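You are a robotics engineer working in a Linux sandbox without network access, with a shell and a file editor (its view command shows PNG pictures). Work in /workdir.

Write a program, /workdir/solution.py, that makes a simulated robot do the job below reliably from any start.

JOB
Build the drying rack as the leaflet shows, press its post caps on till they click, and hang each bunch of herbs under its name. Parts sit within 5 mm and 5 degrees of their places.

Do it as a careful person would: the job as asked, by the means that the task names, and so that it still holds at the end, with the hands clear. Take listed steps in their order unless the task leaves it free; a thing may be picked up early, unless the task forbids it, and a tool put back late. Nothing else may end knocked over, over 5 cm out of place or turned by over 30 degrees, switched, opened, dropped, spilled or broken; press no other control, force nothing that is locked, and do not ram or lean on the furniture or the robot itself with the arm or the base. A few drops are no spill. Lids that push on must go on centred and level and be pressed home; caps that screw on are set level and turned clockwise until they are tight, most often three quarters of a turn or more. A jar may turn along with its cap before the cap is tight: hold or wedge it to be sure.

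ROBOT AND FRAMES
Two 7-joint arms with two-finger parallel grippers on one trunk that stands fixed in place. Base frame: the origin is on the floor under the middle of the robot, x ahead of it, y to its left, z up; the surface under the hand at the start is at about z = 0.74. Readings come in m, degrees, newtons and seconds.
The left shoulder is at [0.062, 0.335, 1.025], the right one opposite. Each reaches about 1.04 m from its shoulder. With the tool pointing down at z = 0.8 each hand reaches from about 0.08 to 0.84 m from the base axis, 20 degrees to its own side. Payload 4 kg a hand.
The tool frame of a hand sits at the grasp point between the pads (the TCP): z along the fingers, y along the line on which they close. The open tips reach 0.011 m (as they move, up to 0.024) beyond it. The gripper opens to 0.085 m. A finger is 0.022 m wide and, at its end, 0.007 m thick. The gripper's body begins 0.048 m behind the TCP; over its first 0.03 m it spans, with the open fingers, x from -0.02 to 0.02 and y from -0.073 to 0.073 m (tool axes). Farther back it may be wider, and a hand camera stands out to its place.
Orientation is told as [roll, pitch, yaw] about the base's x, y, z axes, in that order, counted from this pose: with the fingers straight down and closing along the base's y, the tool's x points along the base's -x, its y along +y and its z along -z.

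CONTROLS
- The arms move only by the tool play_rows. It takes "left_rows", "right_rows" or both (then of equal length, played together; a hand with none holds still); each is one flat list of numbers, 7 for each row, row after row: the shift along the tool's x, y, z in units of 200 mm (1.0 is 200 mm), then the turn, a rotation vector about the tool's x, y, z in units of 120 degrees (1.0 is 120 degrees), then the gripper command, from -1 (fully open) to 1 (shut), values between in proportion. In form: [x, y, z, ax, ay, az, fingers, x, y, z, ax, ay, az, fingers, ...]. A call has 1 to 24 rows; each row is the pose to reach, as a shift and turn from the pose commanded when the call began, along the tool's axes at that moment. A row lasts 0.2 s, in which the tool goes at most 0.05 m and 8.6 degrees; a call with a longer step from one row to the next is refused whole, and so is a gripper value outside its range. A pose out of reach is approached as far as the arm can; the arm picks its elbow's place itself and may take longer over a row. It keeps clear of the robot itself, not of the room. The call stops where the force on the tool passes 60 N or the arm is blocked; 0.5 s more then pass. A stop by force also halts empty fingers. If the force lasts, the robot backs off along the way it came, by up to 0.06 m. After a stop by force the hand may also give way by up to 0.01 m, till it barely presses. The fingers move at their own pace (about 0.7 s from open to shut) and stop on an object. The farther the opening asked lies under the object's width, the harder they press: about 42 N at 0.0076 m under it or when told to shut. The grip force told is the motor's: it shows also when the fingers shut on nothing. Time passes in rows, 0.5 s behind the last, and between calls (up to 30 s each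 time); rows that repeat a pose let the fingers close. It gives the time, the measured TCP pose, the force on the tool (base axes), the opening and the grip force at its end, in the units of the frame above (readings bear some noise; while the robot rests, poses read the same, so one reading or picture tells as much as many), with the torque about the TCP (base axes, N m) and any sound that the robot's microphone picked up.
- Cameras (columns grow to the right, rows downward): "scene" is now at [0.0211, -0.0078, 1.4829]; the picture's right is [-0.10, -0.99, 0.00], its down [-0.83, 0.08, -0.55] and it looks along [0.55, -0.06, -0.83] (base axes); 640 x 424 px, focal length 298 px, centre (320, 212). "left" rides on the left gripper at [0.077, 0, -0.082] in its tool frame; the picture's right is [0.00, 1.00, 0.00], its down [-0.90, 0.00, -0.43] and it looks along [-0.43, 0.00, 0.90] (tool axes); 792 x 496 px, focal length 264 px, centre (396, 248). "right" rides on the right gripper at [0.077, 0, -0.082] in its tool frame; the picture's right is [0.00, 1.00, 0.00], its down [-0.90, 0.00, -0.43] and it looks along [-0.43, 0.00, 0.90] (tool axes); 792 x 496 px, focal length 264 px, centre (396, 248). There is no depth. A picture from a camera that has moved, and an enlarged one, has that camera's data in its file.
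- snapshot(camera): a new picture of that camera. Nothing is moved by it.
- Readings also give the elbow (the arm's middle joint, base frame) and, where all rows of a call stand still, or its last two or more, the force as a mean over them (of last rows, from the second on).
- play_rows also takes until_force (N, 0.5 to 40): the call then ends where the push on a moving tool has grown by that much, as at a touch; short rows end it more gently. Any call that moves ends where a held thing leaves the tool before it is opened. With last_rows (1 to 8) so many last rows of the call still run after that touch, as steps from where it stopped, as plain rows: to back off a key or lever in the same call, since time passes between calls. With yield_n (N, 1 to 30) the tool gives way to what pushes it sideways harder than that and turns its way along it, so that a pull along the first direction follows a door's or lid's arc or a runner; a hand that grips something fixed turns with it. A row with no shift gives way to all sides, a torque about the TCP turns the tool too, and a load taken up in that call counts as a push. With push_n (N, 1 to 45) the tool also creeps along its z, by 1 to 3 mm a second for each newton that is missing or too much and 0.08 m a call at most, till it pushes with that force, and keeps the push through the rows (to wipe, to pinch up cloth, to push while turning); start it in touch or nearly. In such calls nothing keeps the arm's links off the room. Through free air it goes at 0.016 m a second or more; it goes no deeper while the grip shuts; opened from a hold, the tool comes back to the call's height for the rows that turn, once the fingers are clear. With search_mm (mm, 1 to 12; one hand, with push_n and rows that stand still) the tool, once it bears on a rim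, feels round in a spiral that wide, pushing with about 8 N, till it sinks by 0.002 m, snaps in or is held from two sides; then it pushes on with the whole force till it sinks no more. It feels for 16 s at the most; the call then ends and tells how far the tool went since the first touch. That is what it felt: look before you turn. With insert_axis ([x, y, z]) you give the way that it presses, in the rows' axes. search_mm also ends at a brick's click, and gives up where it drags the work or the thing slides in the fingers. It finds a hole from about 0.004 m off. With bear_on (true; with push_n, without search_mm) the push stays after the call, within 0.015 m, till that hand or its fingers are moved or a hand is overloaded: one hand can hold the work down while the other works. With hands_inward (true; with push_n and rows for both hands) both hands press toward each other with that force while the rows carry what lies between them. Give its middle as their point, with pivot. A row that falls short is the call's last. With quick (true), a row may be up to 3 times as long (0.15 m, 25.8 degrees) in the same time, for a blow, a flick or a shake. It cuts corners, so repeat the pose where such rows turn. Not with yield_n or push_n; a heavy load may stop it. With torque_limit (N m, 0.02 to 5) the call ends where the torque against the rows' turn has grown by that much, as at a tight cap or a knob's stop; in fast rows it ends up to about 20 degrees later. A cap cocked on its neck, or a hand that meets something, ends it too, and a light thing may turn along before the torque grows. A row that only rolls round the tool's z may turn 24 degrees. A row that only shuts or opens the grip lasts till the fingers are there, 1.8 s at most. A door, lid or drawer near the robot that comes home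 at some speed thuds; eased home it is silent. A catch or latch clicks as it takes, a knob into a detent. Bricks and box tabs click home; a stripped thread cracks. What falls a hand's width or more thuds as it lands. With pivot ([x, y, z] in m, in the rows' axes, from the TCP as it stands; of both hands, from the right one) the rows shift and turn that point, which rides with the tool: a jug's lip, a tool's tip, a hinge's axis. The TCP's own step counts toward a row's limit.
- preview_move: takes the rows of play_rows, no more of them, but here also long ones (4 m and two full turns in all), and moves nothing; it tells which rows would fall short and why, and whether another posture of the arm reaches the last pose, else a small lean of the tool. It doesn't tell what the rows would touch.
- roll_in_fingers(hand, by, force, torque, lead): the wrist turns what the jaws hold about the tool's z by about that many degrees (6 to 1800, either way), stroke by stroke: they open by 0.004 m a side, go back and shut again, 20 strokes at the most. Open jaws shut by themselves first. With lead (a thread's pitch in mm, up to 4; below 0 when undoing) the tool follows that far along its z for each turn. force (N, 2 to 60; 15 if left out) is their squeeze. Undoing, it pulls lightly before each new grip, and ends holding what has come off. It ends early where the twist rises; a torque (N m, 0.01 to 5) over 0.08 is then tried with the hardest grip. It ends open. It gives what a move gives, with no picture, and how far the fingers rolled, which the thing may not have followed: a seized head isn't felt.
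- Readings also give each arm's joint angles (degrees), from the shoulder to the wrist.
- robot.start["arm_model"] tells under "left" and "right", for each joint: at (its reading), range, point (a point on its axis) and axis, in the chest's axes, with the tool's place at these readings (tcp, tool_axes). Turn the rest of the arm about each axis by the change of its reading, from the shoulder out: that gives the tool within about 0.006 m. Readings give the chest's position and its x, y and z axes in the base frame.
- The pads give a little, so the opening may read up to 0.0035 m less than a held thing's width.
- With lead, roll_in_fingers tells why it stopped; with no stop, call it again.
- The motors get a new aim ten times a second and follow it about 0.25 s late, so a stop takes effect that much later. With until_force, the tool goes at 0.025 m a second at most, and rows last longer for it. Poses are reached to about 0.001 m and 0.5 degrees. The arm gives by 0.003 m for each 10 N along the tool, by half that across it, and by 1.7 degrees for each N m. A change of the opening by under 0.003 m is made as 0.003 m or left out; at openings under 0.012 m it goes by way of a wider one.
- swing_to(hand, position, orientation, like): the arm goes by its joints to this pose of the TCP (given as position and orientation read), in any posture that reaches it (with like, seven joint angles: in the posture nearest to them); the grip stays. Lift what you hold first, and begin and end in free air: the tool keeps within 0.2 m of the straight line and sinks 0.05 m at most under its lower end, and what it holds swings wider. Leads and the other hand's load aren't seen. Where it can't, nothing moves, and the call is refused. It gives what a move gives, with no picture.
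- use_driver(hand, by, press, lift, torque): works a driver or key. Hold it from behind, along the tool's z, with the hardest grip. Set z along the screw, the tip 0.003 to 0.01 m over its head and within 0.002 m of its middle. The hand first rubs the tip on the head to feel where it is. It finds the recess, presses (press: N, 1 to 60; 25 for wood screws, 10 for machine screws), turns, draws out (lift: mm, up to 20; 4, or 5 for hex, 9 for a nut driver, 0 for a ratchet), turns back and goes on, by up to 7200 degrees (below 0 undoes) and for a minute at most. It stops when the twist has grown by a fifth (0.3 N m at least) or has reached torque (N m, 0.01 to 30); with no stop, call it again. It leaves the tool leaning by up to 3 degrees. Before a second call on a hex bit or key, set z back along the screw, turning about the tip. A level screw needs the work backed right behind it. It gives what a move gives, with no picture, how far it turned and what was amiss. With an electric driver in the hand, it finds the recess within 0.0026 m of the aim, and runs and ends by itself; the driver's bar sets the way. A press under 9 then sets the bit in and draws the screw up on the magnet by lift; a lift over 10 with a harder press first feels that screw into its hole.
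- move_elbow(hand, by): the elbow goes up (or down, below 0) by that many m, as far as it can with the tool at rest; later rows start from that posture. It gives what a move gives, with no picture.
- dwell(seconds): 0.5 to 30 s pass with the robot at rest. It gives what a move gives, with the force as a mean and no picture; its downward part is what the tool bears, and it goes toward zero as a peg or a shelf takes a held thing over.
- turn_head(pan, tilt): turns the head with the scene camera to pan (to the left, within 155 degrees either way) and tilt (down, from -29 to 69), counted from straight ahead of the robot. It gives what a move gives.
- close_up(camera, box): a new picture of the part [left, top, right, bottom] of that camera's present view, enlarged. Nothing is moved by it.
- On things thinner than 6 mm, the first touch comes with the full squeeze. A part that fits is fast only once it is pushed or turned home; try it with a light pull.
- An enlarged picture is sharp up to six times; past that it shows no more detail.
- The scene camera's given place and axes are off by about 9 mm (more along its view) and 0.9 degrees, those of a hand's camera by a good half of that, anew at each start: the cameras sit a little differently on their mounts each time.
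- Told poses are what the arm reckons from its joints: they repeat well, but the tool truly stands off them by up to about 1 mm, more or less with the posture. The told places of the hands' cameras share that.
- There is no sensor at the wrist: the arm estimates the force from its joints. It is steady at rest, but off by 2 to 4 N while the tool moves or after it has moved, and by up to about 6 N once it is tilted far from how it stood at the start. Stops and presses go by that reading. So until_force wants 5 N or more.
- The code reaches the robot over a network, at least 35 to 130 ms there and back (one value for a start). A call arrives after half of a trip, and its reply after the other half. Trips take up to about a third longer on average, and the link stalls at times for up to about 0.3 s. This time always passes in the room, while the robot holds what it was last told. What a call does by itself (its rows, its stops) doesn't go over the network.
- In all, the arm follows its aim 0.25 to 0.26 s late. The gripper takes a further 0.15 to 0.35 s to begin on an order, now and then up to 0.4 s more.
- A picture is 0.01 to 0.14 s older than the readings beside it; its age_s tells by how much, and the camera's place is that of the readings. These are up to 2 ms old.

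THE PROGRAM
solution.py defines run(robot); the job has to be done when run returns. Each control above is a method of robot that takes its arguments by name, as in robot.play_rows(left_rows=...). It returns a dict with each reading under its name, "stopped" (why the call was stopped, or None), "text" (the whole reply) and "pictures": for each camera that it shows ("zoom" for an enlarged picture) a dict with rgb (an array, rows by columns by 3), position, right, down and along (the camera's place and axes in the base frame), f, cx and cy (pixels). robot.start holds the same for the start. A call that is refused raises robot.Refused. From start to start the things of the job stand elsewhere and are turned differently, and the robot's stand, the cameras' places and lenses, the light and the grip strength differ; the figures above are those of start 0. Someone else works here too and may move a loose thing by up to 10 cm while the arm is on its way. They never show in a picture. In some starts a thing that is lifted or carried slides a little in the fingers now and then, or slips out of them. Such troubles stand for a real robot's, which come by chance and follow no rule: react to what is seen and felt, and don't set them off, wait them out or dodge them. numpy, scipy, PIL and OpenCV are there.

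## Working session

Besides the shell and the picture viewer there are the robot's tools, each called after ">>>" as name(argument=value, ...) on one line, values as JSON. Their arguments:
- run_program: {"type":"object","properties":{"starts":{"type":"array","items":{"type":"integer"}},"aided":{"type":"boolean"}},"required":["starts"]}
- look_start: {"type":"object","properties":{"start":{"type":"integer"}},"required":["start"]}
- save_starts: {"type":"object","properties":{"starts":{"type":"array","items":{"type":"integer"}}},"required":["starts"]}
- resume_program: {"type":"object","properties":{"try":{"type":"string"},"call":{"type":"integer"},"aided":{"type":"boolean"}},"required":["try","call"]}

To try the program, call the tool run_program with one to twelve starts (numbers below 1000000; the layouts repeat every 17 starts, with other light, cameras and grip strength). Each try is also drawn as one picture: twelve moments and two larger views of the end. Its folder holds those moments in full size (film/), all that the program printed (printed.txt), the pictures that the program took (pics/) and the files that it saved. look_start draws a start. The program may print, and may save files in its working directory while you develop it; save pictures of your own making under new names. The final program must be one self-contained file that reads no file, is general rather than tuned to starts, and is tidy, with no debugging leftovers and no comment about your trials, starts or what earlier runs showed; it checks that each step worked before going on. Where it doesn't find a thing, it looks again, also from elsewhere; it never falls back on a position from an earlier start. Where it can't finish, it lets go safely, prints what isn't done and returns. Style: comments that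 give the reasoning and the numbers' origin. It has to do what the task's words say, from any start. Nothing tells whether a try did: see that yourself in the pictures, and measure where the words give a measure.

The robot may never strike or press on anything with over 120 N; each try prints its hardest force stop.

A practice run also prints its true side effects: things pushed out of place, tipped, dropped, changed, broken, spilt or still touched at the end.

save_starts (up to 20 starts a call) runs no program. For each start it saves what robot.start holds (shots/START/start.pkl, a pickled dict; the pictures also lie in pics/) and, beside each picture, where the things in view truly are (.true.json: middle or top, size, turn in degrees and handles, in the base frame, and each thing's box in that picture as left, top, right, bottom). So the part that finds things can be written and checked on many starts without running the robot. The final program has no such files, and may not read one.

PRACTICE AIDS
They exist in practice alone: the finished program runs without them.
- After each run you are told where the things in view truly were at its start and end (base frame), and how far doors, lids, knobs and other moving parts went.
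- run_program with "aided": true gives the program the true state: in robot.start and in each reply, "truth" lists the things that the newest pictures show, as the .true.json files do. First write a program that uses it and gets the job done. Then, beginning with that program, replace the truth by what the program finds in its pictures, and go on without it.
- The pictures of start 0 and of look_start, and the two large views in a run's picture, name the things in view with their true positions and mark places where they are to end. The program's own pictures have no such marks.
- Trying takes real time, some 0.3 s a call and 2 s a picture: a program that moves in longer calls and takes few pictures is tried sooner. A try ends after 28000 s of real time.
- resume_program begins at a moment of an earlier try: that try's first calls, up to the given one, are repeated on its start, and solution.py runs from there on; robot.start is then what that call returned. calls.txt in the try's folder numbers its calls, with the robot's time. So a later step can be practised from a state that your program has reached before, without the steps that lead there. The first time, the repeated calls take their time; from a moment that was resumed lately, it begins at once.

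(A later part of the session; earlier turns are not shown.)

```bash
cd /workdir; cat src/40_kin.py src/45_clear.py src/50_hand.py
```

```text
# ---------------------------------------------------------------- kinematics

class Chain:
    """One arm's joints, from robot.start["arm_model"]. Joint angles are in degrees, and all
    methods work on many postures at once."""

    def __init__(self, model, chest):
        self.rest = np.array(model["at"])
        self.low, self.high = np.array(model["range"]).T
        self.points = apply(chest, model["point"])
        self.axes = unit(np.array(model["axis"]) @ chest[:3, :3].T)
        self.tool = chest @ pose(model["tcp"], Rotation.from_matrix(np.array(model["tool_axes"]).T).as_matrix())
        self.cross = np.array([np.cross(np.eye(3), a) for a in self.axes])
        self.shoulder, self.wrist = self.points[1], apply(inv(self.tool), self.points[5])
        self.span = np.linalg.norm(np.diff(self.points[[1, 3, 5]], axis=0), axis=1).sum()

    def forward(self, q):
        """Tool poses, and each joint's point and axis."""
        q = np.radians(np.atleast_2d(q) - self.rest)
        R, t = np.tile(np.eye(3), (len(q), 1, 1)), np.zeros((len(q), 3))
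        points, axes = np.zeros((2, len(q), 7, 3))
        for j, K in enumerate(self.cross):
            points[:, j], axes[:, j] = R @ self.points[j] + t, R @ self.axes[j]
            R = R @ (np.eye(3) + np.sin(q[:, j, None, None]) * K + (1 - np.cos(q[:, j, None, None])) * (K @ K))
            t = points[:, j] - R @ self.points[j]
        T = np.tile(np.eye(4), (len(q), 1, 1))
        T[:, :3, :3], T[:, :3, 3] = R @ self.tool[:3, :3], R @ self.tool[:3, 3] + t
        return T, points, axes

    def solve(self, targets, q, steps=12):
        """Damped least squares from the postures q. Returns postures, and which of them arrive."""
        q = np.array(np.atleast_2d(q), float)
        targets = np.broadcast_to(targets, (len(q), 4, 4))
        lever = np.r_[1, 1, 1, 0.3, 0.3, 0.3]  # a turn counts at the hand's length
        for step in range(steps + 1):
            T, points, axes = self.forward(q)
            spin = Rotation.from_matrix(targets[:, :3, :3] @ T[:, :3, :3].transpose(0, 2, 1)).as_rotvec()
            error = np.hstack([targets[:, :3, 3] - T[:, :3, 3], spin]) * lever
            size = np.linalg.norm(error, axis=1)
            if step == steps or size.max() < 0.2 * MM:
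                return q, size < 1 * MM
            J = np.concatenate([np.cross(axes, T[:, None, :3, 3] - points), axes], axis=2) * lever
            damping = (1e-4 + 0.1 * size ** 2)[:, None, None] * np.eye(6)
            q += np.degrees(J @ np.linalg.solve(J.transpose(0, 2, 1) @ J + damping, error[..., None]))[..., 0]

    def strain(self, q):
        """How awkward postures are: near a joint's stop, arm stretched, wrist straight, or elbow
        low or turned in. Infinite within 4 degrees of a stop or 15 of a straight elbow."""
        q = np.atleast_2d(q)
        room = np.minimum(q - self.low, self.high - q)
        elbow = self.forward(q)[1][:, 3]
        cost = np.sum(np.maximum(0, 1 - room / (30, 30, 30, 20, 30, 25, 25)) ** 2, axis=1) * 3
        cost += np.maximum(0, 1 - q[:, 3] / 45) ** 2 * 6 + np.maximum(0, 1 - np.abs(q[:, 5]) / 25) ** 2
        cost += ((self.shoulder[2] + 0.42 - elbow[:, 2]) / 0.35) ** 2 + (q[:, 2] / 130) ** 2
        cost += (np.maximum(0, 0.2 - elbow[:, 1] * np.sign(self.shoulder[1])) / 0.2) ** 2
        return np.where((room.min(1) > 4) & (q[:, 3] > 15), cost, np.inf)

    def stretch(self, poses):
        """The share of the arm's length that the furthest of these poses takes."""
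        return np.linalg.norm(np.array([apply(T, self.wrist) for T in poses]) - self.shoulder, axis=1).max() / self.span

    def postures(self, target):
        """Different postures that reach a pose, the easiest first."""
        limits = (-70, 10, -60, 40, -150, -100, -170), (70, 80, 60, 120, 150, 100, 170)
        q, arrived = self.solve(target, np.random.default_rng(0).uniform(*limits, (60, 7)), 20)
        q = wrap(q)
        cost = np.where(arrived, self.strain(q), np.inf)
        kept = []
        for i in np.argsort(cost)[:np.isfinite(cost).sum()]:
            if all(np.abs(q[i] - k).max() > 12 for k in kept):
                kept.append(q[i])
        return np.array(kept).reshape(-1, 7)

    def trace(self, q, poses):
        """The postures (steps, starts, 7) through which the arm follows poses from each start q,
        and the greatest strain on each way. The arm moves its joints as little as it can."""
        steps, fine = [np.atleast_2d(q)], True
        for T in poses:
            q, arrived = self.solve(T, steps[-1], 5)
            fine &= arrived & (np.abs(q - steps[-1]).max(1) < 25)
            steps.append(q)
        steps = np.array(steps[1:])
        return steps, np.where(fine, self.strain(steps.reshape(-1, 7)).reshape(len(steps), -1).max(0), np.inf)


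def stride(A, B, step, degrees):
    """How many steps of this length and turn lie between two poses."""
    distance, angle = apart(A, B)
    return max(distance / step, angle / degrees)


def straight(poses, step=0.03, degrees=6):
    """Poses close together along the straight moves from each of these to the next."""
    filled = [poses[0]]
    for A, B in zip(poses, poses[1:]):
        count = int(stride(A, B, step, degrees)) + 1
        filled += [between(A, B, (i + 1) / count) for i in range(count)]
    return filled


def paced(poses, step, degrees):
    """Rows along poses, none longer than these steps, speeding up and slowing down over two
    rows. Each list is for one call, and repeats its last row so that the arm settles."""
    way = np.cumsum([0] + [stride(A, B, step, degrees) + 1e-9 for A, B in zip(poses, poses[1:])])
    calls = int(way[-1] / 20) + 1
    for part in range(calls):
        length = way[-1] / calls
        count = int(np.ceil(length)) + (2 if length > 2 else 1 if length > 0.3 else 0)
        speeds = np.minimum(np.minimum(np.arange(count) + 1, count - np.arange(count)), 3)
        marks = np.interp(length * (part + np.cumsum(speeds) / speeds.sum()), way, np.arange(len(poses)))
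        index = np.minimum(marks.astype(int), len(poses) - 2)
        rows = [between(poses[i], poses[i + 1], mark - i) for i, mark in zip(index, marks)]
        yield rows + rows[-1:]


# ---------------------------------------------------------------- keeping clear

def hand_balls(opening):
    """A gripper with its camera and wrist as balls (x, y, z, radius) in the tool frame."""
    y, z = opening / 2 / MM, tip_reach(opening) / MM
    balls = [(0, 0, -92, 42), (0, 0, -130, 47), (0, 0, -175, 50), (0, 0, -220, 50), (0, 0, -265, 52),
             (77, 0, -90, 24), (50, 0, -112, 26), (-45, 0, -100, 22)]
    for s in (-1, 1):
        balls += [(x, s * (y + 3.8), z - back, 3.8) for x in (-7.2, 0, 7.2) for back in (3.8, 13, 22, 31)]
        balls += [(x, s * (y + 9.7), z - back, 3.8) for x in (-3.5, 3.5) for back in (8.5, 17, 26, 34)]
        balls += [(0, s * (y + 14), z - 47, 14), (60, s * 25, -155, 33), (0, s * 22, -68, 22)]
        balls += [(x, s * (0.6 * y + 34), -62, 15) for x in (-6, 6)]
    return np.array(balls) * MM


def placed(balls, poses):
    """Balls given in a frame, for each of that frame's poses."""
    poses = np.reshape(poses, (-1, 4, 4))
    centres = balls[:, :3] @ poses[:, :3, :3].transpose(0, 2, 1) + poses[:, None, :3, 3]
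    return np.concatenate([centres, np.broadcast_to(balls[:, 3:], centres.shape[:2] + (1,))], axis=2)


def behind(balls, points, eye):
    """Which points the balls hide from eye."""
    far, near = np.linalg.norm(points - eye, axis=1), np.linalg.norm(balls[:, :3] - eye, axis=1)
    cone = np.sqrt(np.maximum(0, 1 - (balls[:, 3] / near) ** 2)).astype(np.float32)
    cosines = unit(points - eye).astype(np.float32) @ unit(balls[:, :3] - eye).T.astype(np.float32)
    return ((cosines > cone) & (far[:, None] > near)).any(1)


class Obstacles:
    """What a hand must keep clear of: things as (boxes, pose), and balls."""

    FAR = 0.04  # wider gaps are not told apart

    def __init__(self, things, balls):
        boxes = [(apply(T, box.mean(0)), T[:3, :3], np.ptp(box, axis=0) / 2, 0) for some, T in things for box in some]
        boxes += [(ball[:3], np.eye(3), np.zeros(3), ball[3]) for ball in balls]
        self.centres, self.axes, self.halves, self.radii = map(np.array, zip(*boxes))
        self.sizes = np.linalg.norm(self.halves, axis=1) + self.radii

    def gap(self, balls):
        """The least gap for each set of balls (sets, balls, 4)."""
        flat = balls.reshape(-1, 4)
        b, o = np.nonzero(cdist(flat[:, :3], self.centres) < flat[:, 3:] + self.sizes + self.FAR)
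        local = np.einsum("ni,nij->nj", flat[b, :3] - self.centres[o], self.axes[o])
        gaps = np.linalg.norm(np.maximum(np.abs(local) - self.halves[o], 0), axis=1) - flat[b, 3] - self.radii[o]
        least = np.full(len(balls), self.FAR)
        np.minimum.at(least, b // balls.shape[1], gaps)
        return least


# ---------------------------------------------------------------- the robot

DOWN = turn(Y, 180)  # the tool at orientation [0, 0, 0]
OPEN = 0.085
# Where the cameras are told to ride on the tools: the mean of many readings, as one is 0.5 mm off.
RIDES = {name: shift(0.077, 0, z) @ turn(Y, -25.48) @ turn(Z, 90) for name, z in (("left", -0.0807), ("right", -0.0816))}


class Trouble(Exception):
    """A step did not go as planned."""


class NoWay(Trouble):
    """An arm can't get where it should."""


class Astray(Trouble):
    """The rack may no longer be where it stood."""


class Body:
    """The robot with its latest readings, and the last sound that it heard."""

    def __init__(self, robot):
        self.robot, self.reading, self.sound = robot, robot.start, ""
        self.hands = [Hand(self, "left"), Hand(self, "right")]
        self.scene = Camera(self, "scene")

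    @property
    def clicked(self):
        return "snap" in self.sound or "click" in self.sound

    def call(self, control, **arguments):
        try:
            reply = getattr(self.robot, control)(**arguments)
        except self.robot.Refused as refusal:
            raise NoWay(f"{control} was refused ({refusal})") from refusal
        if "time" in reply:  # a picture comes without readings
            self.reading, self.sound = reply, str(reply.get("heard") or self.sound)
            for hand in self.hands:
                hand.tool = hand.read_tool()
        return reply


class Camera:
    """A camera on a hand or on the head, with the correction of its told place."""

    def __init__(self, body, name, hand=None):
        self.body, self.name, self.hand = body, name, hand
        self.mount = np.eye(4)
        self.table = None  # the bare table's colour in this camera
        self.first = View(self, body.robot.start["pictures"][name])
        self.told = RIDES[name] if hand else self.first.T

    def carrier(self):
        return self.hand.tool if self.hand else np.eye(4)

    @property
    def on_tool(self):
        return self.told @ self.mount

    def place(self):
        return self.carrier() @ self.on_tool

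    def correct(self, change, views):
        self.mount = self.mount @ change
        for view in views:
            if view.camera is self:
                view.T = view.T @ change

    def look(self, points=None):
        """A new view: the whole picture, or as enlarged as will still show the points."""
        whole, box = self.first.size, None
        if points is not None:
            uv = np.clip(self.first.project(points, self.place())[0], 0, whole)
            size = whole * max((np.ptp(uv, axis=0) / whole).max() * 1.1, 1 / 6)  # sharp up to six times
            if size[0] < 0.8 * whole[0]:
                corner = np.clip((uv.min(0) + uv.max(0) - size) / 2, 0, whole - size)
                box = [int(v) for v in np.r_[corner, corner + size]]
        reply = self.body.call("close_up", camera=self.name, box=box) if box else self.body.call("snapshot", camera=self.name)
        picture = reply["pictures"]["zoom" if box else self.name]
        if self.hand:  # a picture tells the hand's pose more finely than a reading does
            self.hand.tool = camera_pose(picture) @ inv(self.told)
        else:
            self.told = camera_pose(picture)
        return View(self, picture, self.mount, self.blocked())

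    def blocked(self):
        """A test for what the robot hides from this camera as it stands now."""
        balls = np.vstack([h.limbs(h.q)[0] if h is self.hand else h.balls(h.q, False)[0] for h in self.body.hands])
        if not self.hand:
            return lambda points, eye: behind(balls, points, eye)
        into, fingers = inv(self.hand.tool), finger_boxes(self.hand.width)
        return lambda points, eye: behind(balls, points, eye) | hidden(fingers, apply(into, points), apply(into, eye))


class Hand:
    """One arm with its gripper. load is the part it holds, grip that part's pose in the tool
    frame, and gripped the opening that was read on it."""

    def __init__(self, body, name):
        self.body, self.name = body, name
        start = body.reading
        self.chain = Chain(start["arm_model"][name], pose(start["chest position"], np.array(start["chest axes"]).T))
        self.side = np.sign(self.chain.shoulder[1])
        self.opening, self.load, self.grip, self.gripped = OPEN, None, None, 0.0
        self.tool = self.read_tool()
        self.camera = Camera(body, name, self)
        # Its parking places beside the shoulder, near and far, and the room that it takes at the far one.
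        self.parks = [shift(x, y * self.side, z) @ turn(Z, 180 + yaw * self.side) @ DOWN
                      for x, y, z, yaw in ((0.32, 0.52, 1.08, 45), (0.1, 0.72, 1.12, 80))]
        self.parked = Obstacles([], self.balls(self.chain.postures(self.parks[1])[0])[0])

    def read(self, what):
        return np.array(self.body.reading[f"{self.name}_{what}"])

    def read_tool(self):
        R = Rotation.from_euler("xyz", self.read("orientation"), degrees=True).as_matrix()
        return pose(self.read("position"), R) @ DOWN

    @property
    def q(self):
        return self.read("joint angles")

    @property
    def width(self):
        return float(self.read("width"))

    @property
    def emptied(self):
        """Whether its load has slipped out, so that the fingers have closed further."""
        return self.load is not None and self.width < self.gripped - 3.5 * MM

    @property
    def other(self):
        return self.body.hands[self is self.body.hands[0]]

    def limbs(self, q):
        """Upper arm and forearm as balls, for each posture."""
        shoulder, elbow, wrist = self.chain.forward(q)[1][:, [1, 3, 5]].transpose(1, 0, 2)
        centres = [a + t * (b - a) for a, b, count in ((shoulder, elbow, 6), (elbow, wrist, 5))
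                   for t in np.arange(1, count + 1) / count]
        return np.concatenate([np.stack(centres, axis=1), np.full((len(elbow), len(centres), 1), 0.062)], axis=2)

    def bulk(self, opening):
        """The gripper with what it holds, or else opened that far, as balls in the tool frame."""
        if not self.load:
            return hand_balls(opening)
        return np.vstack([hand_balls(self.width), placed(self.load.kind.balls, self.grip)[0]])

    def balls(self, q, loaded=True):
        """The whole arm as balls, for each posture."""
        balls = self.bulk(max(self.width, self.opening)) if loaded else hand_balls(max(self.width, self.opening))
        return np.concatenate([self.limbs(q), placed(balls, self.chain.forward(q)[0])], axis=1)

    def move(self, control, **arguments):
        """Makes a call that moves this hand, and checks its load. Returns why it stopped, or None."""
        stopped = self.body.call(control, **arguments)["stopped"]
        if self.emptied:
            raise Trouble(f"the {self.load.kind.name} slipped out of the {self.name} hand")
        return stopped

    # ---- moves along a given way

    def play(self, poses, **options):
        """One call's rows through these poses of the TCP. Returns why it stopped, or None."""
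        moves = [untwist(inv(self.tool) @ T) for T in poses]
        rows = [[*(x[:3] / 0.2), *(np.degrees(x[3:]) / 120), 1 - 2 * self.opening / OPEN] for x in moves]
        stopped = self.move("play_rows", **{f"{self.name}_rows": np.ravel(rows).tolist()}, **options)
        # Readings scatter more than the arm does, so a short move is mostly taken on trust.
        miss = (poses[-1] - self.tool)[:3, 3]
        if not stopped and np.linalg.norm(miss) < 2.5 * MM:
            self.tool = pose(miss * max(0, 0.8 - np.linalg.norm(moves[-1][:3]) / 0.1)) @ self.tool
        return stopped

    def follow(self, poses, step=0.045, degrees=8.0):
        """Goes through poses in free air, by at most these steps a row. An arm that is held up
        without a stop still aims at the last row, so it is led back to before where it got."""
        for rows in paced([self.tool] + list(poses), step, degrees):
            way = [self.tool] + rows
            stopped = self.play(rows)
            if stopped or stride(self.tool, rows[-1], 0.01, 3) > 1:
                if not stopped:
                    got, self.tool = np.argmin([stride(self.tool, T, step, degrees) for T in way]), rows[-1]
                    self.play(way[max(0, got - 2):][::-1])
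                raise Astray(f"the {self.name} arm was held up on its way")

    def go(self, T, step=0.025):
        self.follow([T], step, 6.0)

    def hone(self, T, points=np.zeros((1, 3)), tolerance=0.3 * MM):
        """Goes to T, and corrects until these points of the tool frame are where they belong. The
        wrist has 0.6 degrees of play, so a smaller turn is made up for by a shift where that will do."""
        for _ in range(5):
            errors = apply(T, points) - apply(self.tool, points)
            if apart(self.tool, T)[1] > 0.7 or np.linalg.norm(errors[0] - errors[-1]) > 3 * tolerance:
                self.go(T, 0.01)
            elif np.linalg.norm(errors.mean(0)) > tolerance:
                self.go(pose(errors.mean(0)) @ self.tool, 0.01)

    def feel(self, move, force, step=1.5 * MM):
        """Creeps by move, or until the push grows by force. Tells whether it met something. A stop
        takes 0.25 s, so at 1.5 mm a row the arm (0.3 mm per N) presses some 6 N harder."""
        poses = straight([self.tool, pose(move) @ self.tool], step, 2)[1:]
        return any(self.play(poses[i:i + 24], until_force=force) for i in range(0, len(poses), 24))

    def press(self, way, most):
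        """Presses along way, aiming 3 mm (3 to 9 N) further each time, till something clicks or the
        push has reached most, and goes back. Tells whether it clicked."""
        unloaded, self.body.sound = self.read("wrist_force"), ""
        for aim in np.arange(3, 46, 3) * MM:
            self.play([pose(3 * MM * way) @ self.tool])
            note("pressing", (unloaded - self.read("wrist_force")) @ way, self.body.sound)  # dev
            if self.body.clicked or (unloaded - self.read("wrist_force")) @ way > most:
                break
        self.play([pose(-share * aim * way) @ self.tool for share in (0.25, 0.5, 0.75, 1, 1)])
        return self.body.clicked

    def grope(self, way):
        """Presses along way and feels round in a spiral till the load sinks in."""
        self.play([self.tool], push_n=10, search_mm=4, insert_axis=(way @ self.tool[:3, :3]).tolist())

    def fingers(self, opening):
        """Opens or shuts the fingers; a single row lasts till they are there."""
        self.opening = float(np.clip(opening, 0, OPEN))
        self.play([self.tool])

    def let_go(self):
        """Opens the fingers by 5 mm a side and draws the hand back along them."""
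        part, self.load = self.load, None
        part.T = self.tool @ self.grip
        self.fingers(self.gripped + 0.01)
        self.go(self.tool @ shift(z=-0.07), 0.015)

    # ---- moves by a way of its own

    def ways(self, poses, obstacles):
        """Postures at the first pose from which straight moves reach the others, with their strains."""
        q = self.chain.postures(poses[0])[:10] if self.chain.stretch(poses) < 1 else []
        return self.usable(q, poses, obstacles) if len(q) else (np.zeros((0, 7)), np.zeros(0))

    def ease(self, poses, obstacles):
        """What it costs the arm to get to the first pose and on to the others; infinite if it can't."""
        goals, strains = self.ways(poses, obstacles)
        return np.min(strains + np.linalg.norm(goals - self.q, axis=1) / 150, initial=np.inf)

    def usable(self, q, poses, obstacles):
        steps, strain = self.chain.trace(q, straight(poses))
        clear = obstacles.gap(self.limbs(steps.reshape(-1, 7))).reshape(len(steps), -1).min(0) > 0.005
        clear &= self.other.parked.gap(self.balls(steps[0], False)) > 0.025
        strain = strain + (steps[0, :, 5] < 0)  # to bend the wrist the other way takes a swing
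        good = clear & np.isfinite(strain)
        return np.atleast_2d(q)[good], strain[good]

    def route(self, goal, obstacles, margin):
        """Postures that lead clear of the obstacles to the goal when joined by even turns of the
        joints, or None. They are picked from postures above both ends and nearer the robot."""
        ends = np.array([self.q, goal])
        mixed = ends[0] + np.array([0, 0, 0.3, 0.5, 0.7, 1, 1])[:, None] * (ends[1] - ends[0])
        seeds, targets = [], []
        for q, T in zip(mixed[1:-1], self.chain.forward(mixed[1:-1])[0]):
            for back, out, up in itertools.product((0, 0.1, 0.2), (0, 0.15), (0, 0.07, 0.15, 0.25, 0.35)):
                seeds.append(q)
                targets.append(shift(-back, out * self.side, up) @ T)
        vias, arrived = self.chain.solve(np.array(targets), seeds)
        gaps = obstacles.gap(self.balls(ends))
        vias = vias[arrived & np.isfinite(self.chain.strain(vias)) & (obstacles.gap(self.balls(vias)) > 0.03)]
        nodes = np.vstack([ends, vias])
        places = self.chain.forward(nodes)[0][:, :3, 3]
        lengths = cdist(nodes, nodes) + 200 * cdist(places, places) + 15  # degrees; a corner costs 15
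        checked = set()
        for _ in range(150):
            before = dijkstra(lengths, indices=0, return_predecessors=True)[1]
            chain = [1]
            while before[chain[-1]] >= 0:
                chain.append(before[chain[-1]])
            if chain[-1] != 0:
                return None
            for a, b in zip(chain, chain[1:]):
                if (a, b) not in checked:
                    path = joint_path(nodes[[a, b]])
                    # The margin all along, but no more near an end than that end has itself.
                    near = cdist(self.chain.forward(path)[0][:, :3, 3], places[:2])
                    if (obstacles.gap(self.balls(path)) < np.minimum(margin, (gaps - 2 * MM + near / 4).min(1))).any():
                        lengths[a, b] = lengths[b, a] = np.inf
                        break
                    checked.add((a, b))
            else:
                return nodes[chain[::-1]]
        return None

    def travel(self, poses, obstacles):
        """Goes round the obstacles to the first pose, in a posture fit for straight moves to the others."""
        goals, strains = self.ways(poses, obstacles)
        ranking = np.argsort(strains + np.linalg.norm(goals - self.q, axis=1) / 150)
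        for order, margin in itertools.product((ranking[:2], ranking[2:6]), (0.025, 0.012)):
            routes = [nodes for nodes in (self.route(goals[i], obstacles, margin) for i in order) if nodes is not None]
            if routes:
                break
        else:
            raise NoWay(f"the {self.name} arm finds no way")
        for nodes in routes:
            tools = list(self.chain.forward(joint_path(nodes))[0][1:-1]) + poses[:1]
            # Rows leave the elbow to the arm; they will do if it then arrives as fit as planned.
            steps, strain = self.chain.trace(self.q, tools)
            then = self.usable(steps[-1], poses, obstacles)[1]
            clear = obstacles.gap(self.limbs(steps[:, 0])).min() > 0.005
            if np.isfinite(strain[0]) and clear and len(then) and then[0] < strains[order[0]] + 0.8:
                note("rows", self.name, len(nodes), "to", steps[-1, 0], "strain", then[0], strains[order[0]])  # dev
                return self.follow(tools)
        note("swing", self.name, len(routes[0]), self.q, "to", routes[0][-1], strains[order[0]])  # dev
        for q in routes[0][1:]:
            self.swing(q)
        self.go(poses[0])

    def swing(self, goal):
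        """Turns the joints evenly to a posture, by up to 70 degrees at a time and by less where
        that is refused. It doesn't stop with the wrist straight, where a pose leaves the posture open."""
        stops = [q for q in joint_path(np.array([self.q, goal]), 10)[1:-1] if abs(q[5]) > 12] + [goal]
        count = len(stops)
        while stops:
            count = min(count, max(1, sum(np.abs(q - self.q).max() <= 70 for q in stops)))
            T = self.chain.forward(stops[count - 1])[0][0] @ DOWN
            angles = Rotation.from_matrix(T[:3, :3]).as_euler("xyz", degrees=True)
            try:
                stopped = self.move("swing_to", hand=self.name, position=T[:3, 3].tolist(), orientation=angles.tolist(),
                                    like=stops[count - 1].tolist())
            except NoWay:
                if count == 1:
                    raise
                count //= 2
                continue
            # The rest of the route is clear only from the posture that was planned.
            if stopped or np.abs(self.q - stops[count - 1]).max() > 25:
                raise Astray(f"the {self.name} arm did not swing to where it should")
            stops, count = stops[count:], len(stops)


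def joint_path(nodes, step=4):
    """Postures at most step degrees apart along even turns from node to node."""
    parts = [np.linspace(a, b, int(np.abs(b - a).max() / step) + 2)[1:] for a, b in zip(nodes, nodes[1:])]
    return np.vstack([nodes[:1]] + parts)
```

```bash
cd /workdir; cat src/55_holds.py src/60_bench.py
```

```text
# ---------------------------------------------------------------- how the parts are held, and where they go

class Hold:
    """How a kind of part is held. places are (point between the pads in mm, closing axis or None
    for a round part, width in mm); spare ones are for moving a part that the others can't get at.
    For building it in, the fingers must lean towards the part's axis along by (least, best, most)
    degrees. camera is what it costs to have the camera on the side that this axis points to, and
    on the other. The tips stay floor mm above the table."""

    def __init__(self, places, along, lean, camera=(0, 0), floor=1.2, spare=()):
        self.places, self.spare = places, list(spare)
        self.along, self.lean, self.camera, self.floor = along, lean, camera, floor * MM

    def grips(self, T, level, building=False):
        """Every way to take a part that lies at T, to build it in or only to move it, as (its pose
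        in the tool frame, width, cost)."""
        for point, axis, width in self.places + ([] if building else self.spare):
            if axis is not None:
                closings = [T[:3, :3] @ axis]
            else:
                closings = [unit(np.cross(T[:3, 2], Z))] if abs(T[2, 2]) < 0.99 else [X, Y, unit(X + Y), unit(X - Y)]
            p = apply(T, np.array(point) * MM)
            for closing, flip, lean in itertools.product(closings, (0, 180), np.arange(-45, 46, 7.5)):
                if abs(closing[2]) < 0.3:
                    tool = turn(Z, heading(closing) + 90 + flip) @ DOWN @ turn(Y, lean)
                    ahead = tool[:3, 2]
                    lowest = level + self.floor + 11 * MM * np.hypot(*ahead[:2])  # a leaning pad's corner dips
                    tool[:3, 3] = p + ahead * (min(0.01, (lowest - p[2]) / ahead[2]) - tip_reach(width * MM))
                    grip = inv(tool) @ T
                    cost = self.awkwardness(grip) if building else (lean / 20) ** 2 + 2 * any(point is s[0] for s in self.spare)
                    if np.isfinite(cost):
                        yield grip, width * MM, cost

    def awkwardness(self, grip):
        """How ill a grip suits building the part in; infinite if it won't do."""
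        side, _, ahead = grip[:3, :3] @ self.along
        least, best, most = self.lean
        lean = np.degrees(np.arcsin(np.clip(ahead, -1, 1)))
        return ((lean - best) / 20) ** 2 + self.camera[int(side < 0)] if least <= lean <= most else np.inf


# The leans keep the hand off the rack and let its camera see the joint.
HOLDS = {
    BASE: Hold([((x, 0, 27), axis, 44) for x in (-POST_X, POST_X) for axis in (X, Y)], X, (-90, 0, 90), floor=20.5),
    POST: Hold([((0, 0, 118), axis, 20) for axis in (X, Y)], -Z, (20, 38, 48), (0, np.inf),
               spare=[((0, 0, z), axis, 20) for z in (60, 180) for axis in (X, Y)]),
    KEY: Hold([((0, -17, 0), X, 20), ((0, -17, 0), Z, 12)], Y, (18, 30, 40), (np.inf, 0), spare=[((0, 6, 0), Y, 71)]),
    SCREEN: Hold([((0, y, 8), Y, 8) for y in (-41, 41)], X, (-16, 0, 16), floor=5),
    RAIL: Hold([((0, 0, 9), Y, 24)], X, (-25, 0, 25), floor=2, spare=[((x, 0, 9), Y, 24) for x in (-39, 39)]),
    CAP: Hold([((0, 0, 11), None, 22)], -Z, (5, 22, 50), (0, 0.7), spare=[((0, 0, 14), Z, 28)]),
    BUNCH: Hold([((0, 0, -28), None, 12)], -Z, (-10, 12, 35), (2.5, 0)),
}


# For each kind: the parts that it meets; how far in (mm) it has to be for a picture to tell that it
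# has found its joint; and how far short of home it may be let go, since some drop the rest of the way.
FITS = {POST: ((BASE,), 8, 3), KEY: ((BASE, POST), 7, 2.2), SCREEN: ((POST,), 42, 4),
        RAIL: ((POST,), 10, 3), CAP: ((POST, RAIL), 6, 2), BUNCH: ((RAIL,), 8, 2)}


class Seat:
    """A place in the rack, in mm. The part goes the last depth mm along way, first meeting the
    rack at the joints, and is then still high by drop: a bunch is lowered from there, and a cap is
    let go to be pressed. It may be turned by any of turns about axis."""

    def __init__(self, name, kind, place, way, depth, joints, turns=(0, 180), axis=Z, drop=0.0):
        self.name, self.kind, self.T, self.way = name, kind, pose(np.array(place) * MM), way
        self.depth, self.joints, self.drop = depth * MM, np.array(joints) * MM, drop * MM
        self.turns = [turn(axis, angle) for angle in turns]
        self.hosts, self.entry, self.slack = FITS[kind][0], FITS[kind][1] * MM, FITS[kind][2] * MM
        self.release = self.T if kind is BUNCH else self.before(0)

    def before(self, distance):
        """The part's pose in the rack's frame, that far short of the end of its way in."""
        return pose(self.drop * Z - distance * self.way) @ self.T

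    def course(self):
        """Its poses from 40 mm before the joint to where it is let go."""
        return [self.before(self.depth + 0.04), self.before(0), self.release]


def leaflet():
    """The seats in the leaflet's order."""
    sides = (("left", -POST_X), ("right", POST_X))
    top, shoulder = SOCKET_FLOOR + POST_TIP, SOCKET_FLOOR + POST_SHOULDER
    tips = [(x, 0, top) for _, x in sides]
    seats = [Seat(f"the {side} post", POST, (x, 0, SOCKET_FLOOR), -Z, SOCKET_TOP - SOCKET_FLOOR, [(x, 0, SOCKET_TOP)])
             for side, x in sides]
    for name, z in zip(("lower", "upper"), SOCKET_FLOOR + np.array(KEY_HOLES)):
        seats += [Seat(f"the {name} {side} key", KEY, (x, -10, z), Y, 42, [(x, -10, z)], axis=Y) for side, x in sides]
        seats.append(Seat(f"the {name} screen", SCREEN, (0, 0, z + 6), -Z, top - z - 6, tips))
    seats.append(Seat("the rail", RAIL, (0, 0, shoulder), -Z, top - shoulder, tips, turns=(0,)))
    z = shoulder + RAIL_HEIGHT
    # Pads that hold a cap about its middle reach 3 mm past its mouth, so it is let go 5 mm above the rail.
    seats += [Seat(f"the {side} cap", CAP, (x, 0, z), -Z, top - z - 5, [(x, 0, top)], range(0, 360, 45), drop=5) for side, x in sides]
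    # The leaflet has the loops 29 mm before the rail's middle line. A loop's top corner comes to
    # rest on the peg when its middle is 8 mm under the peg's axis.
    z = shoulder + RAIL_HEIGHT / 2
    return seats + [Seat(f"the bunch for peg {i + 1}", BUNCH, (x, -29, z - 8), Y, PEG_TIP - 29, [(x, -PEG_TIP, z)], drop=8)
                    for i, x in enumerate(map(peg_x, range(6)))]


# ---------------------------------------------------------------- the table and what lies on it

# The robot's own trunk with its deck, and the mast that carries its head.
TRUNK = np.array([[(-0.2, -0.42, 0), (0.13, 0.42, 0.89)], [(-0.1, -0.08, 0), (0.08, 0.08, 1.6)]])


class Part:
    """One part of the kit at the pose T. Once it is built in, seat is its pose in the rack's frame."""

    def __init__(self, kind, T):
        self.kind, self.T, self.seat = kind, T, None
        self.colour = None    # of a bunch's flowers, or of each of the rail's labels
        self.tried = []       # the hands and grips by which it has been taken where it lies
        self.fittings = 0     # how often it has been offered to the rack in its present grip
        self.balked = []      # the hands that have failed to build it in
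        self.checked = False  # for the base: whether its front has been told from its back
        self.clicked = False  # for a cap: whether it has been heard to snap on

    @property
    def middle(self):
        return apply(self.T, self.kind.middle)


class Bench:
    """What is known of the table and the parts."""

    def __init__(self, body):
        self.body, self.parts, self.level = body, [], TABLE
        self.plan = self.top = None  # a grid over the table, and the cells where its top is open
        self.reserved = []           # the room that each seat of the rack will take, as (boxes, pose)
        self.furniture = []          # as (boxes, pose) too
        self.last_seen = None        # where the part lost last had been

    def lose(self, part):
        self.parts.remove(part)
        self.last_seen = part.middle

    def of(self, kind):
        return [p for p in self.parts if p.kind is kind]

    def resting(self, without=()):
        held = [hand.load for hand in self.body.hands]
        return [p for p in self.parts if p not in held and p not in without]

    def loose(self):
        """The parts that lie on the table, waiting to be built in."""
        return [p for p in self.resting() if p.kind is not BASE and not p.seat]

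    def shapes(self, without=()):
        return [(p.kind.shape, p.T) for p in self.resting(without)]

    def carried(self):
        return [(hand.load.kind.shape, hand.tool @ hand.grip) for hand in self.body.hands if hand.load]

    def obstacles(self, without=(), arm=None, balls=(), also=()):
        """The furniture and the parts, with an arm or other balls if given, and also other (boxes, pose)."""
        things = [(p.kind.bulk, p.T) for p in self.resting(without)] + [(TRUNK, np.eye(4))] + self.furniture
        return Obstacles(things + list(also), arm.balls(arm.q)[0] if arm else balls)

    def near(self, kind, T, margin):
        """The loose parts within a margin of where a kind of part would lie at T."""
        outline = self.plan.outline(kind, T, margin)
        return [p for p in self.loose() if (self.covered([p], 0) & outline).any()]

    def covered(self, parts, margin):
        mask = np.zeros(self.plan.shape, bool)
        for part in parts:
            mask |= self.plan.outline(part.kind, part.T, margin)
        return mask

    def bare(self, views, plan):
        """The cells in wide stretches (50 cm2) of bare table."""
        mask = colours(views, plan.points(self.level), of="things").reshape(plan.shape) < 0.3
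        patches = label(binary_opening(mask, iterations=2))[0]
        mask = (patches > 0) & (np.bincount(patches.ravel())[patches] * plan.cell ** 2 > 0.005)
        if not mask.any():
            raise Trouble("no table is in view")
        return mask

    def sketch(self, view):
        """Takes the table's corners from a view of the head camera. Until the parts are known,
        all that lies on it counts as 50 mm high, and its back as taken by the leaflet."""
        plan = Plan((0.15, -1.0), (1.4, 1.0), 5 * MM)
        lo, hi = np.percentile(plan.point(np.argwhere(self.bare([view], plan))), (0.3, 99.7), axis=0)
        self.plan = Plan(lo - 0.04, hi + 0.04, 3 * MM)
        self.furniture = [(np.array([[(lo[0], -2, 0), (2, 2, self.level + 0.05)], [(hi[0], -2, 0), (2, 2, 2)],
                                     [(lo[0] + 0.4, -2, 0), (2, (lo[1] + hi[1]) / 2, self.level + 0.26)]]), np.eye(4))]
        return lo, hi

    def furnish(self, views):
        """Takes the open table top from the hands' views. What ends it short of the wall is the
        leaflet, which becomes a row of boxes. It is 0.31 m tall and leans back by over 30 degrees."""
        plan = self.plan
        seen = self.bare(views, plan) | self.covered(self.parts, 5 * MM)
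        taken = binary_opening(hull(seen) & ~seen, np.ones((15, 15)))  # patches over 45 mm wide
        self.top = hull(seen) & (np.cumsum(taken, axis=0) == 0)
        ends = np.where(self.top, np.arange(plan.shape[0])[:, None], 0).max(0)
        front, wall = plan.point(np.argwhere(self.top).min(0))[0], plan.point((ends.max(), 0))[0]
        # The finger tips have to come close to the table, so its box ends 8 mm lower.
        self.furniture = [(np.array([[(front, -2, 0), (2, 2, self.level - 8 * MM)], [(wall, -2, 0), (2, 2, 2)]]), np.eye(4))]
        for i, strip in enumerate(np.array_split(np.flatnonzero(self.top.sum(0) > 0.3 / plan.cell), 48)):
            (x, y0, _), (_, y1, _) = plan.point([(ends[strip].min(), strip[0]), (0, strip[-1] + 1)])
            if x < wall - 0.03:  # the first reaches on over the next table, which has a leaflet too
                box = [(0, y0 if i else -2, 0), (0.2, y1, 0.33)]
                self.furniture.append((np.array([box]), shift(x, 0, self.level) @ turn(Y, 28)))

    def things(self, views):
        """A map of how surely something lies on each cell, apart from the rack."""
        standing = [(p.kind.shape, p.T) for p in self.resting() if p.seat is not None]
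        things = colours(views, self.plan.points(self.level + 0.01), standing, "things").reshape(self.plan.shape)
        return np.where(self.top, np.nan_to_num(things, nan=0.3), np.nan).astype(np.float32)

    def missing(self):
        return [kind for kind in KINDS if len(self.of(kind)) < kind.count]

    def search(self, views, tumbled=False):
        """Looks in these views for the parts that are missing; tumbled ones may lie on any side."""
        things = self.things(views)
        for kind in self.missing():
            things[self.covered(self.resting(), 4 * MM)] = 0.3
            rests = kind.rests if tumbled else kind.rests[:1]
            for T in spot(kind, rests, views, self.plan, things, self.level, self.shapes(), kind.count - len(self.of(kind))):
                part = Part(kind, T)
                part.colour = flowers(T, views) if kind is BUNCH else labels(T, views) if kind is RAIL else None
                self.parts.append(part)

    def calibrate(self, views, parts, mm):
        """Fits parts and cameras together. A hand's camera may only turn about its TCP, since it is
        already set on the pads."""
        cameras = {v.camera: Guess(None, np.eye(4), spread(0.3, 0.25), inv(v.camera.on_tool)) for v in views}
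        guesses = [lying(p.kind, p.T, mm, mm / 3, 1.5) for p in parts]
        fit(guesses, views, self.shapes(parts), cameras)
        for camera, guess in cameras.items():
            camera.mount = camera.mount @ guess.T
            note("camera", camera.name, untwist(camera.mount) / spread(1, 1), np.array([g.share for g in guesses]))  # dev
        for part, guess in zip(parts, guesses):
            part.T = guess.T
        self.level = np.median([apply(p.T, p.kind.corners)[:, 2].min() for p in parts])

    def take_stock(self, views):
        """Finds the kit in the hands' first views, and by it their cameras' places."""
        for hand in self.body.hands:
            hand.camera.correct(calibrate_on_pads(hand.camera, views), views)
        for view in views:
            tones(view)
        for camera, change in reconcile(views, self.plan.points(self.level + 8 * MM)[::3]).items():
            camera.correct(change, views)
            note("rough", camera.name, untwist(camera.mount) / spread(1, 1))  # dev
        self.top = hull(self.bare(views, self.plan))
        things = self.things(views)
        rough = []
        for kind in (BASE, SCREEN):
            poses = [place @ kind.rests[0] for place in candidates(kind, kind.rests[0], self.plan, things, self.level, 4)]
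            rough += [Part(kind, T) for T in sorted(poses, key=lambda T: -likeness(kind, T, views))[:kind.count]]
        if not rough:
            raise Trouble("no kit is in view")
        self.calibrate(views, rough, 3.0)
        self.search(views)
        self.calibrate(views, [p for p in self.parts if p.kind.length > 0.2] or rough, 1.0)

    def confirm(self, part, views, felt=False):
        """Fits a lying part anew in close views, and tells whether it is still there. A right pose
        finds over half of its edges. More are wanted where glare takes its colour, and of a long
        part, whose sides also match when it has moved along them, unless the fingers have felt it."""
        kind, others = part.kind, self.shapes([part])
        place = shift(*part.middle[:2], self.level) @ turn(Z, kind.lie(part.T)[1])
        poses = look_alikes(kind, place, kind.rests)

        def improved(old, tries):
            note("others", old[1].score, np.array(sorted(t[1].score for t in tries)[:-6:-1]))  # dev
            better = [t for t in tries if t[1].score > old[1].score + 2 + 0.03 * old[1].shown]
            return max(better or [old], key=lambda t: t[1].score)

        score, guess = settle(kind, part.T, views, others, 2.0)
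        if guess.share < 0.5 or not felt and (guess.share < 0.7 or kind is POST):  # only its holes tell a post's faces apart
            score, guess = improved((score, guess), [settle(kind, T, views, others, 2.0) for T in poses])
        if guess.share < (0.5 if felt else 0.62):
            score, guess = improved((score, guess), settle_aslant(kind, [part.T] + poses, views, others))
        note("confirm", part.kind.name, score, guess.share, guess.shown, untwist(inv(part.T) @ guess.T) / spread(1, 1))  # dev
        doubtful = not felt and (kind.length > 0.2 or score <= LIKELY)
        there = guess.share > (0.62 if doubtful else 0.45) and (score > LIKELY or guess.shown > 30)
        if there:
            part.T = guess.T
        return there
```

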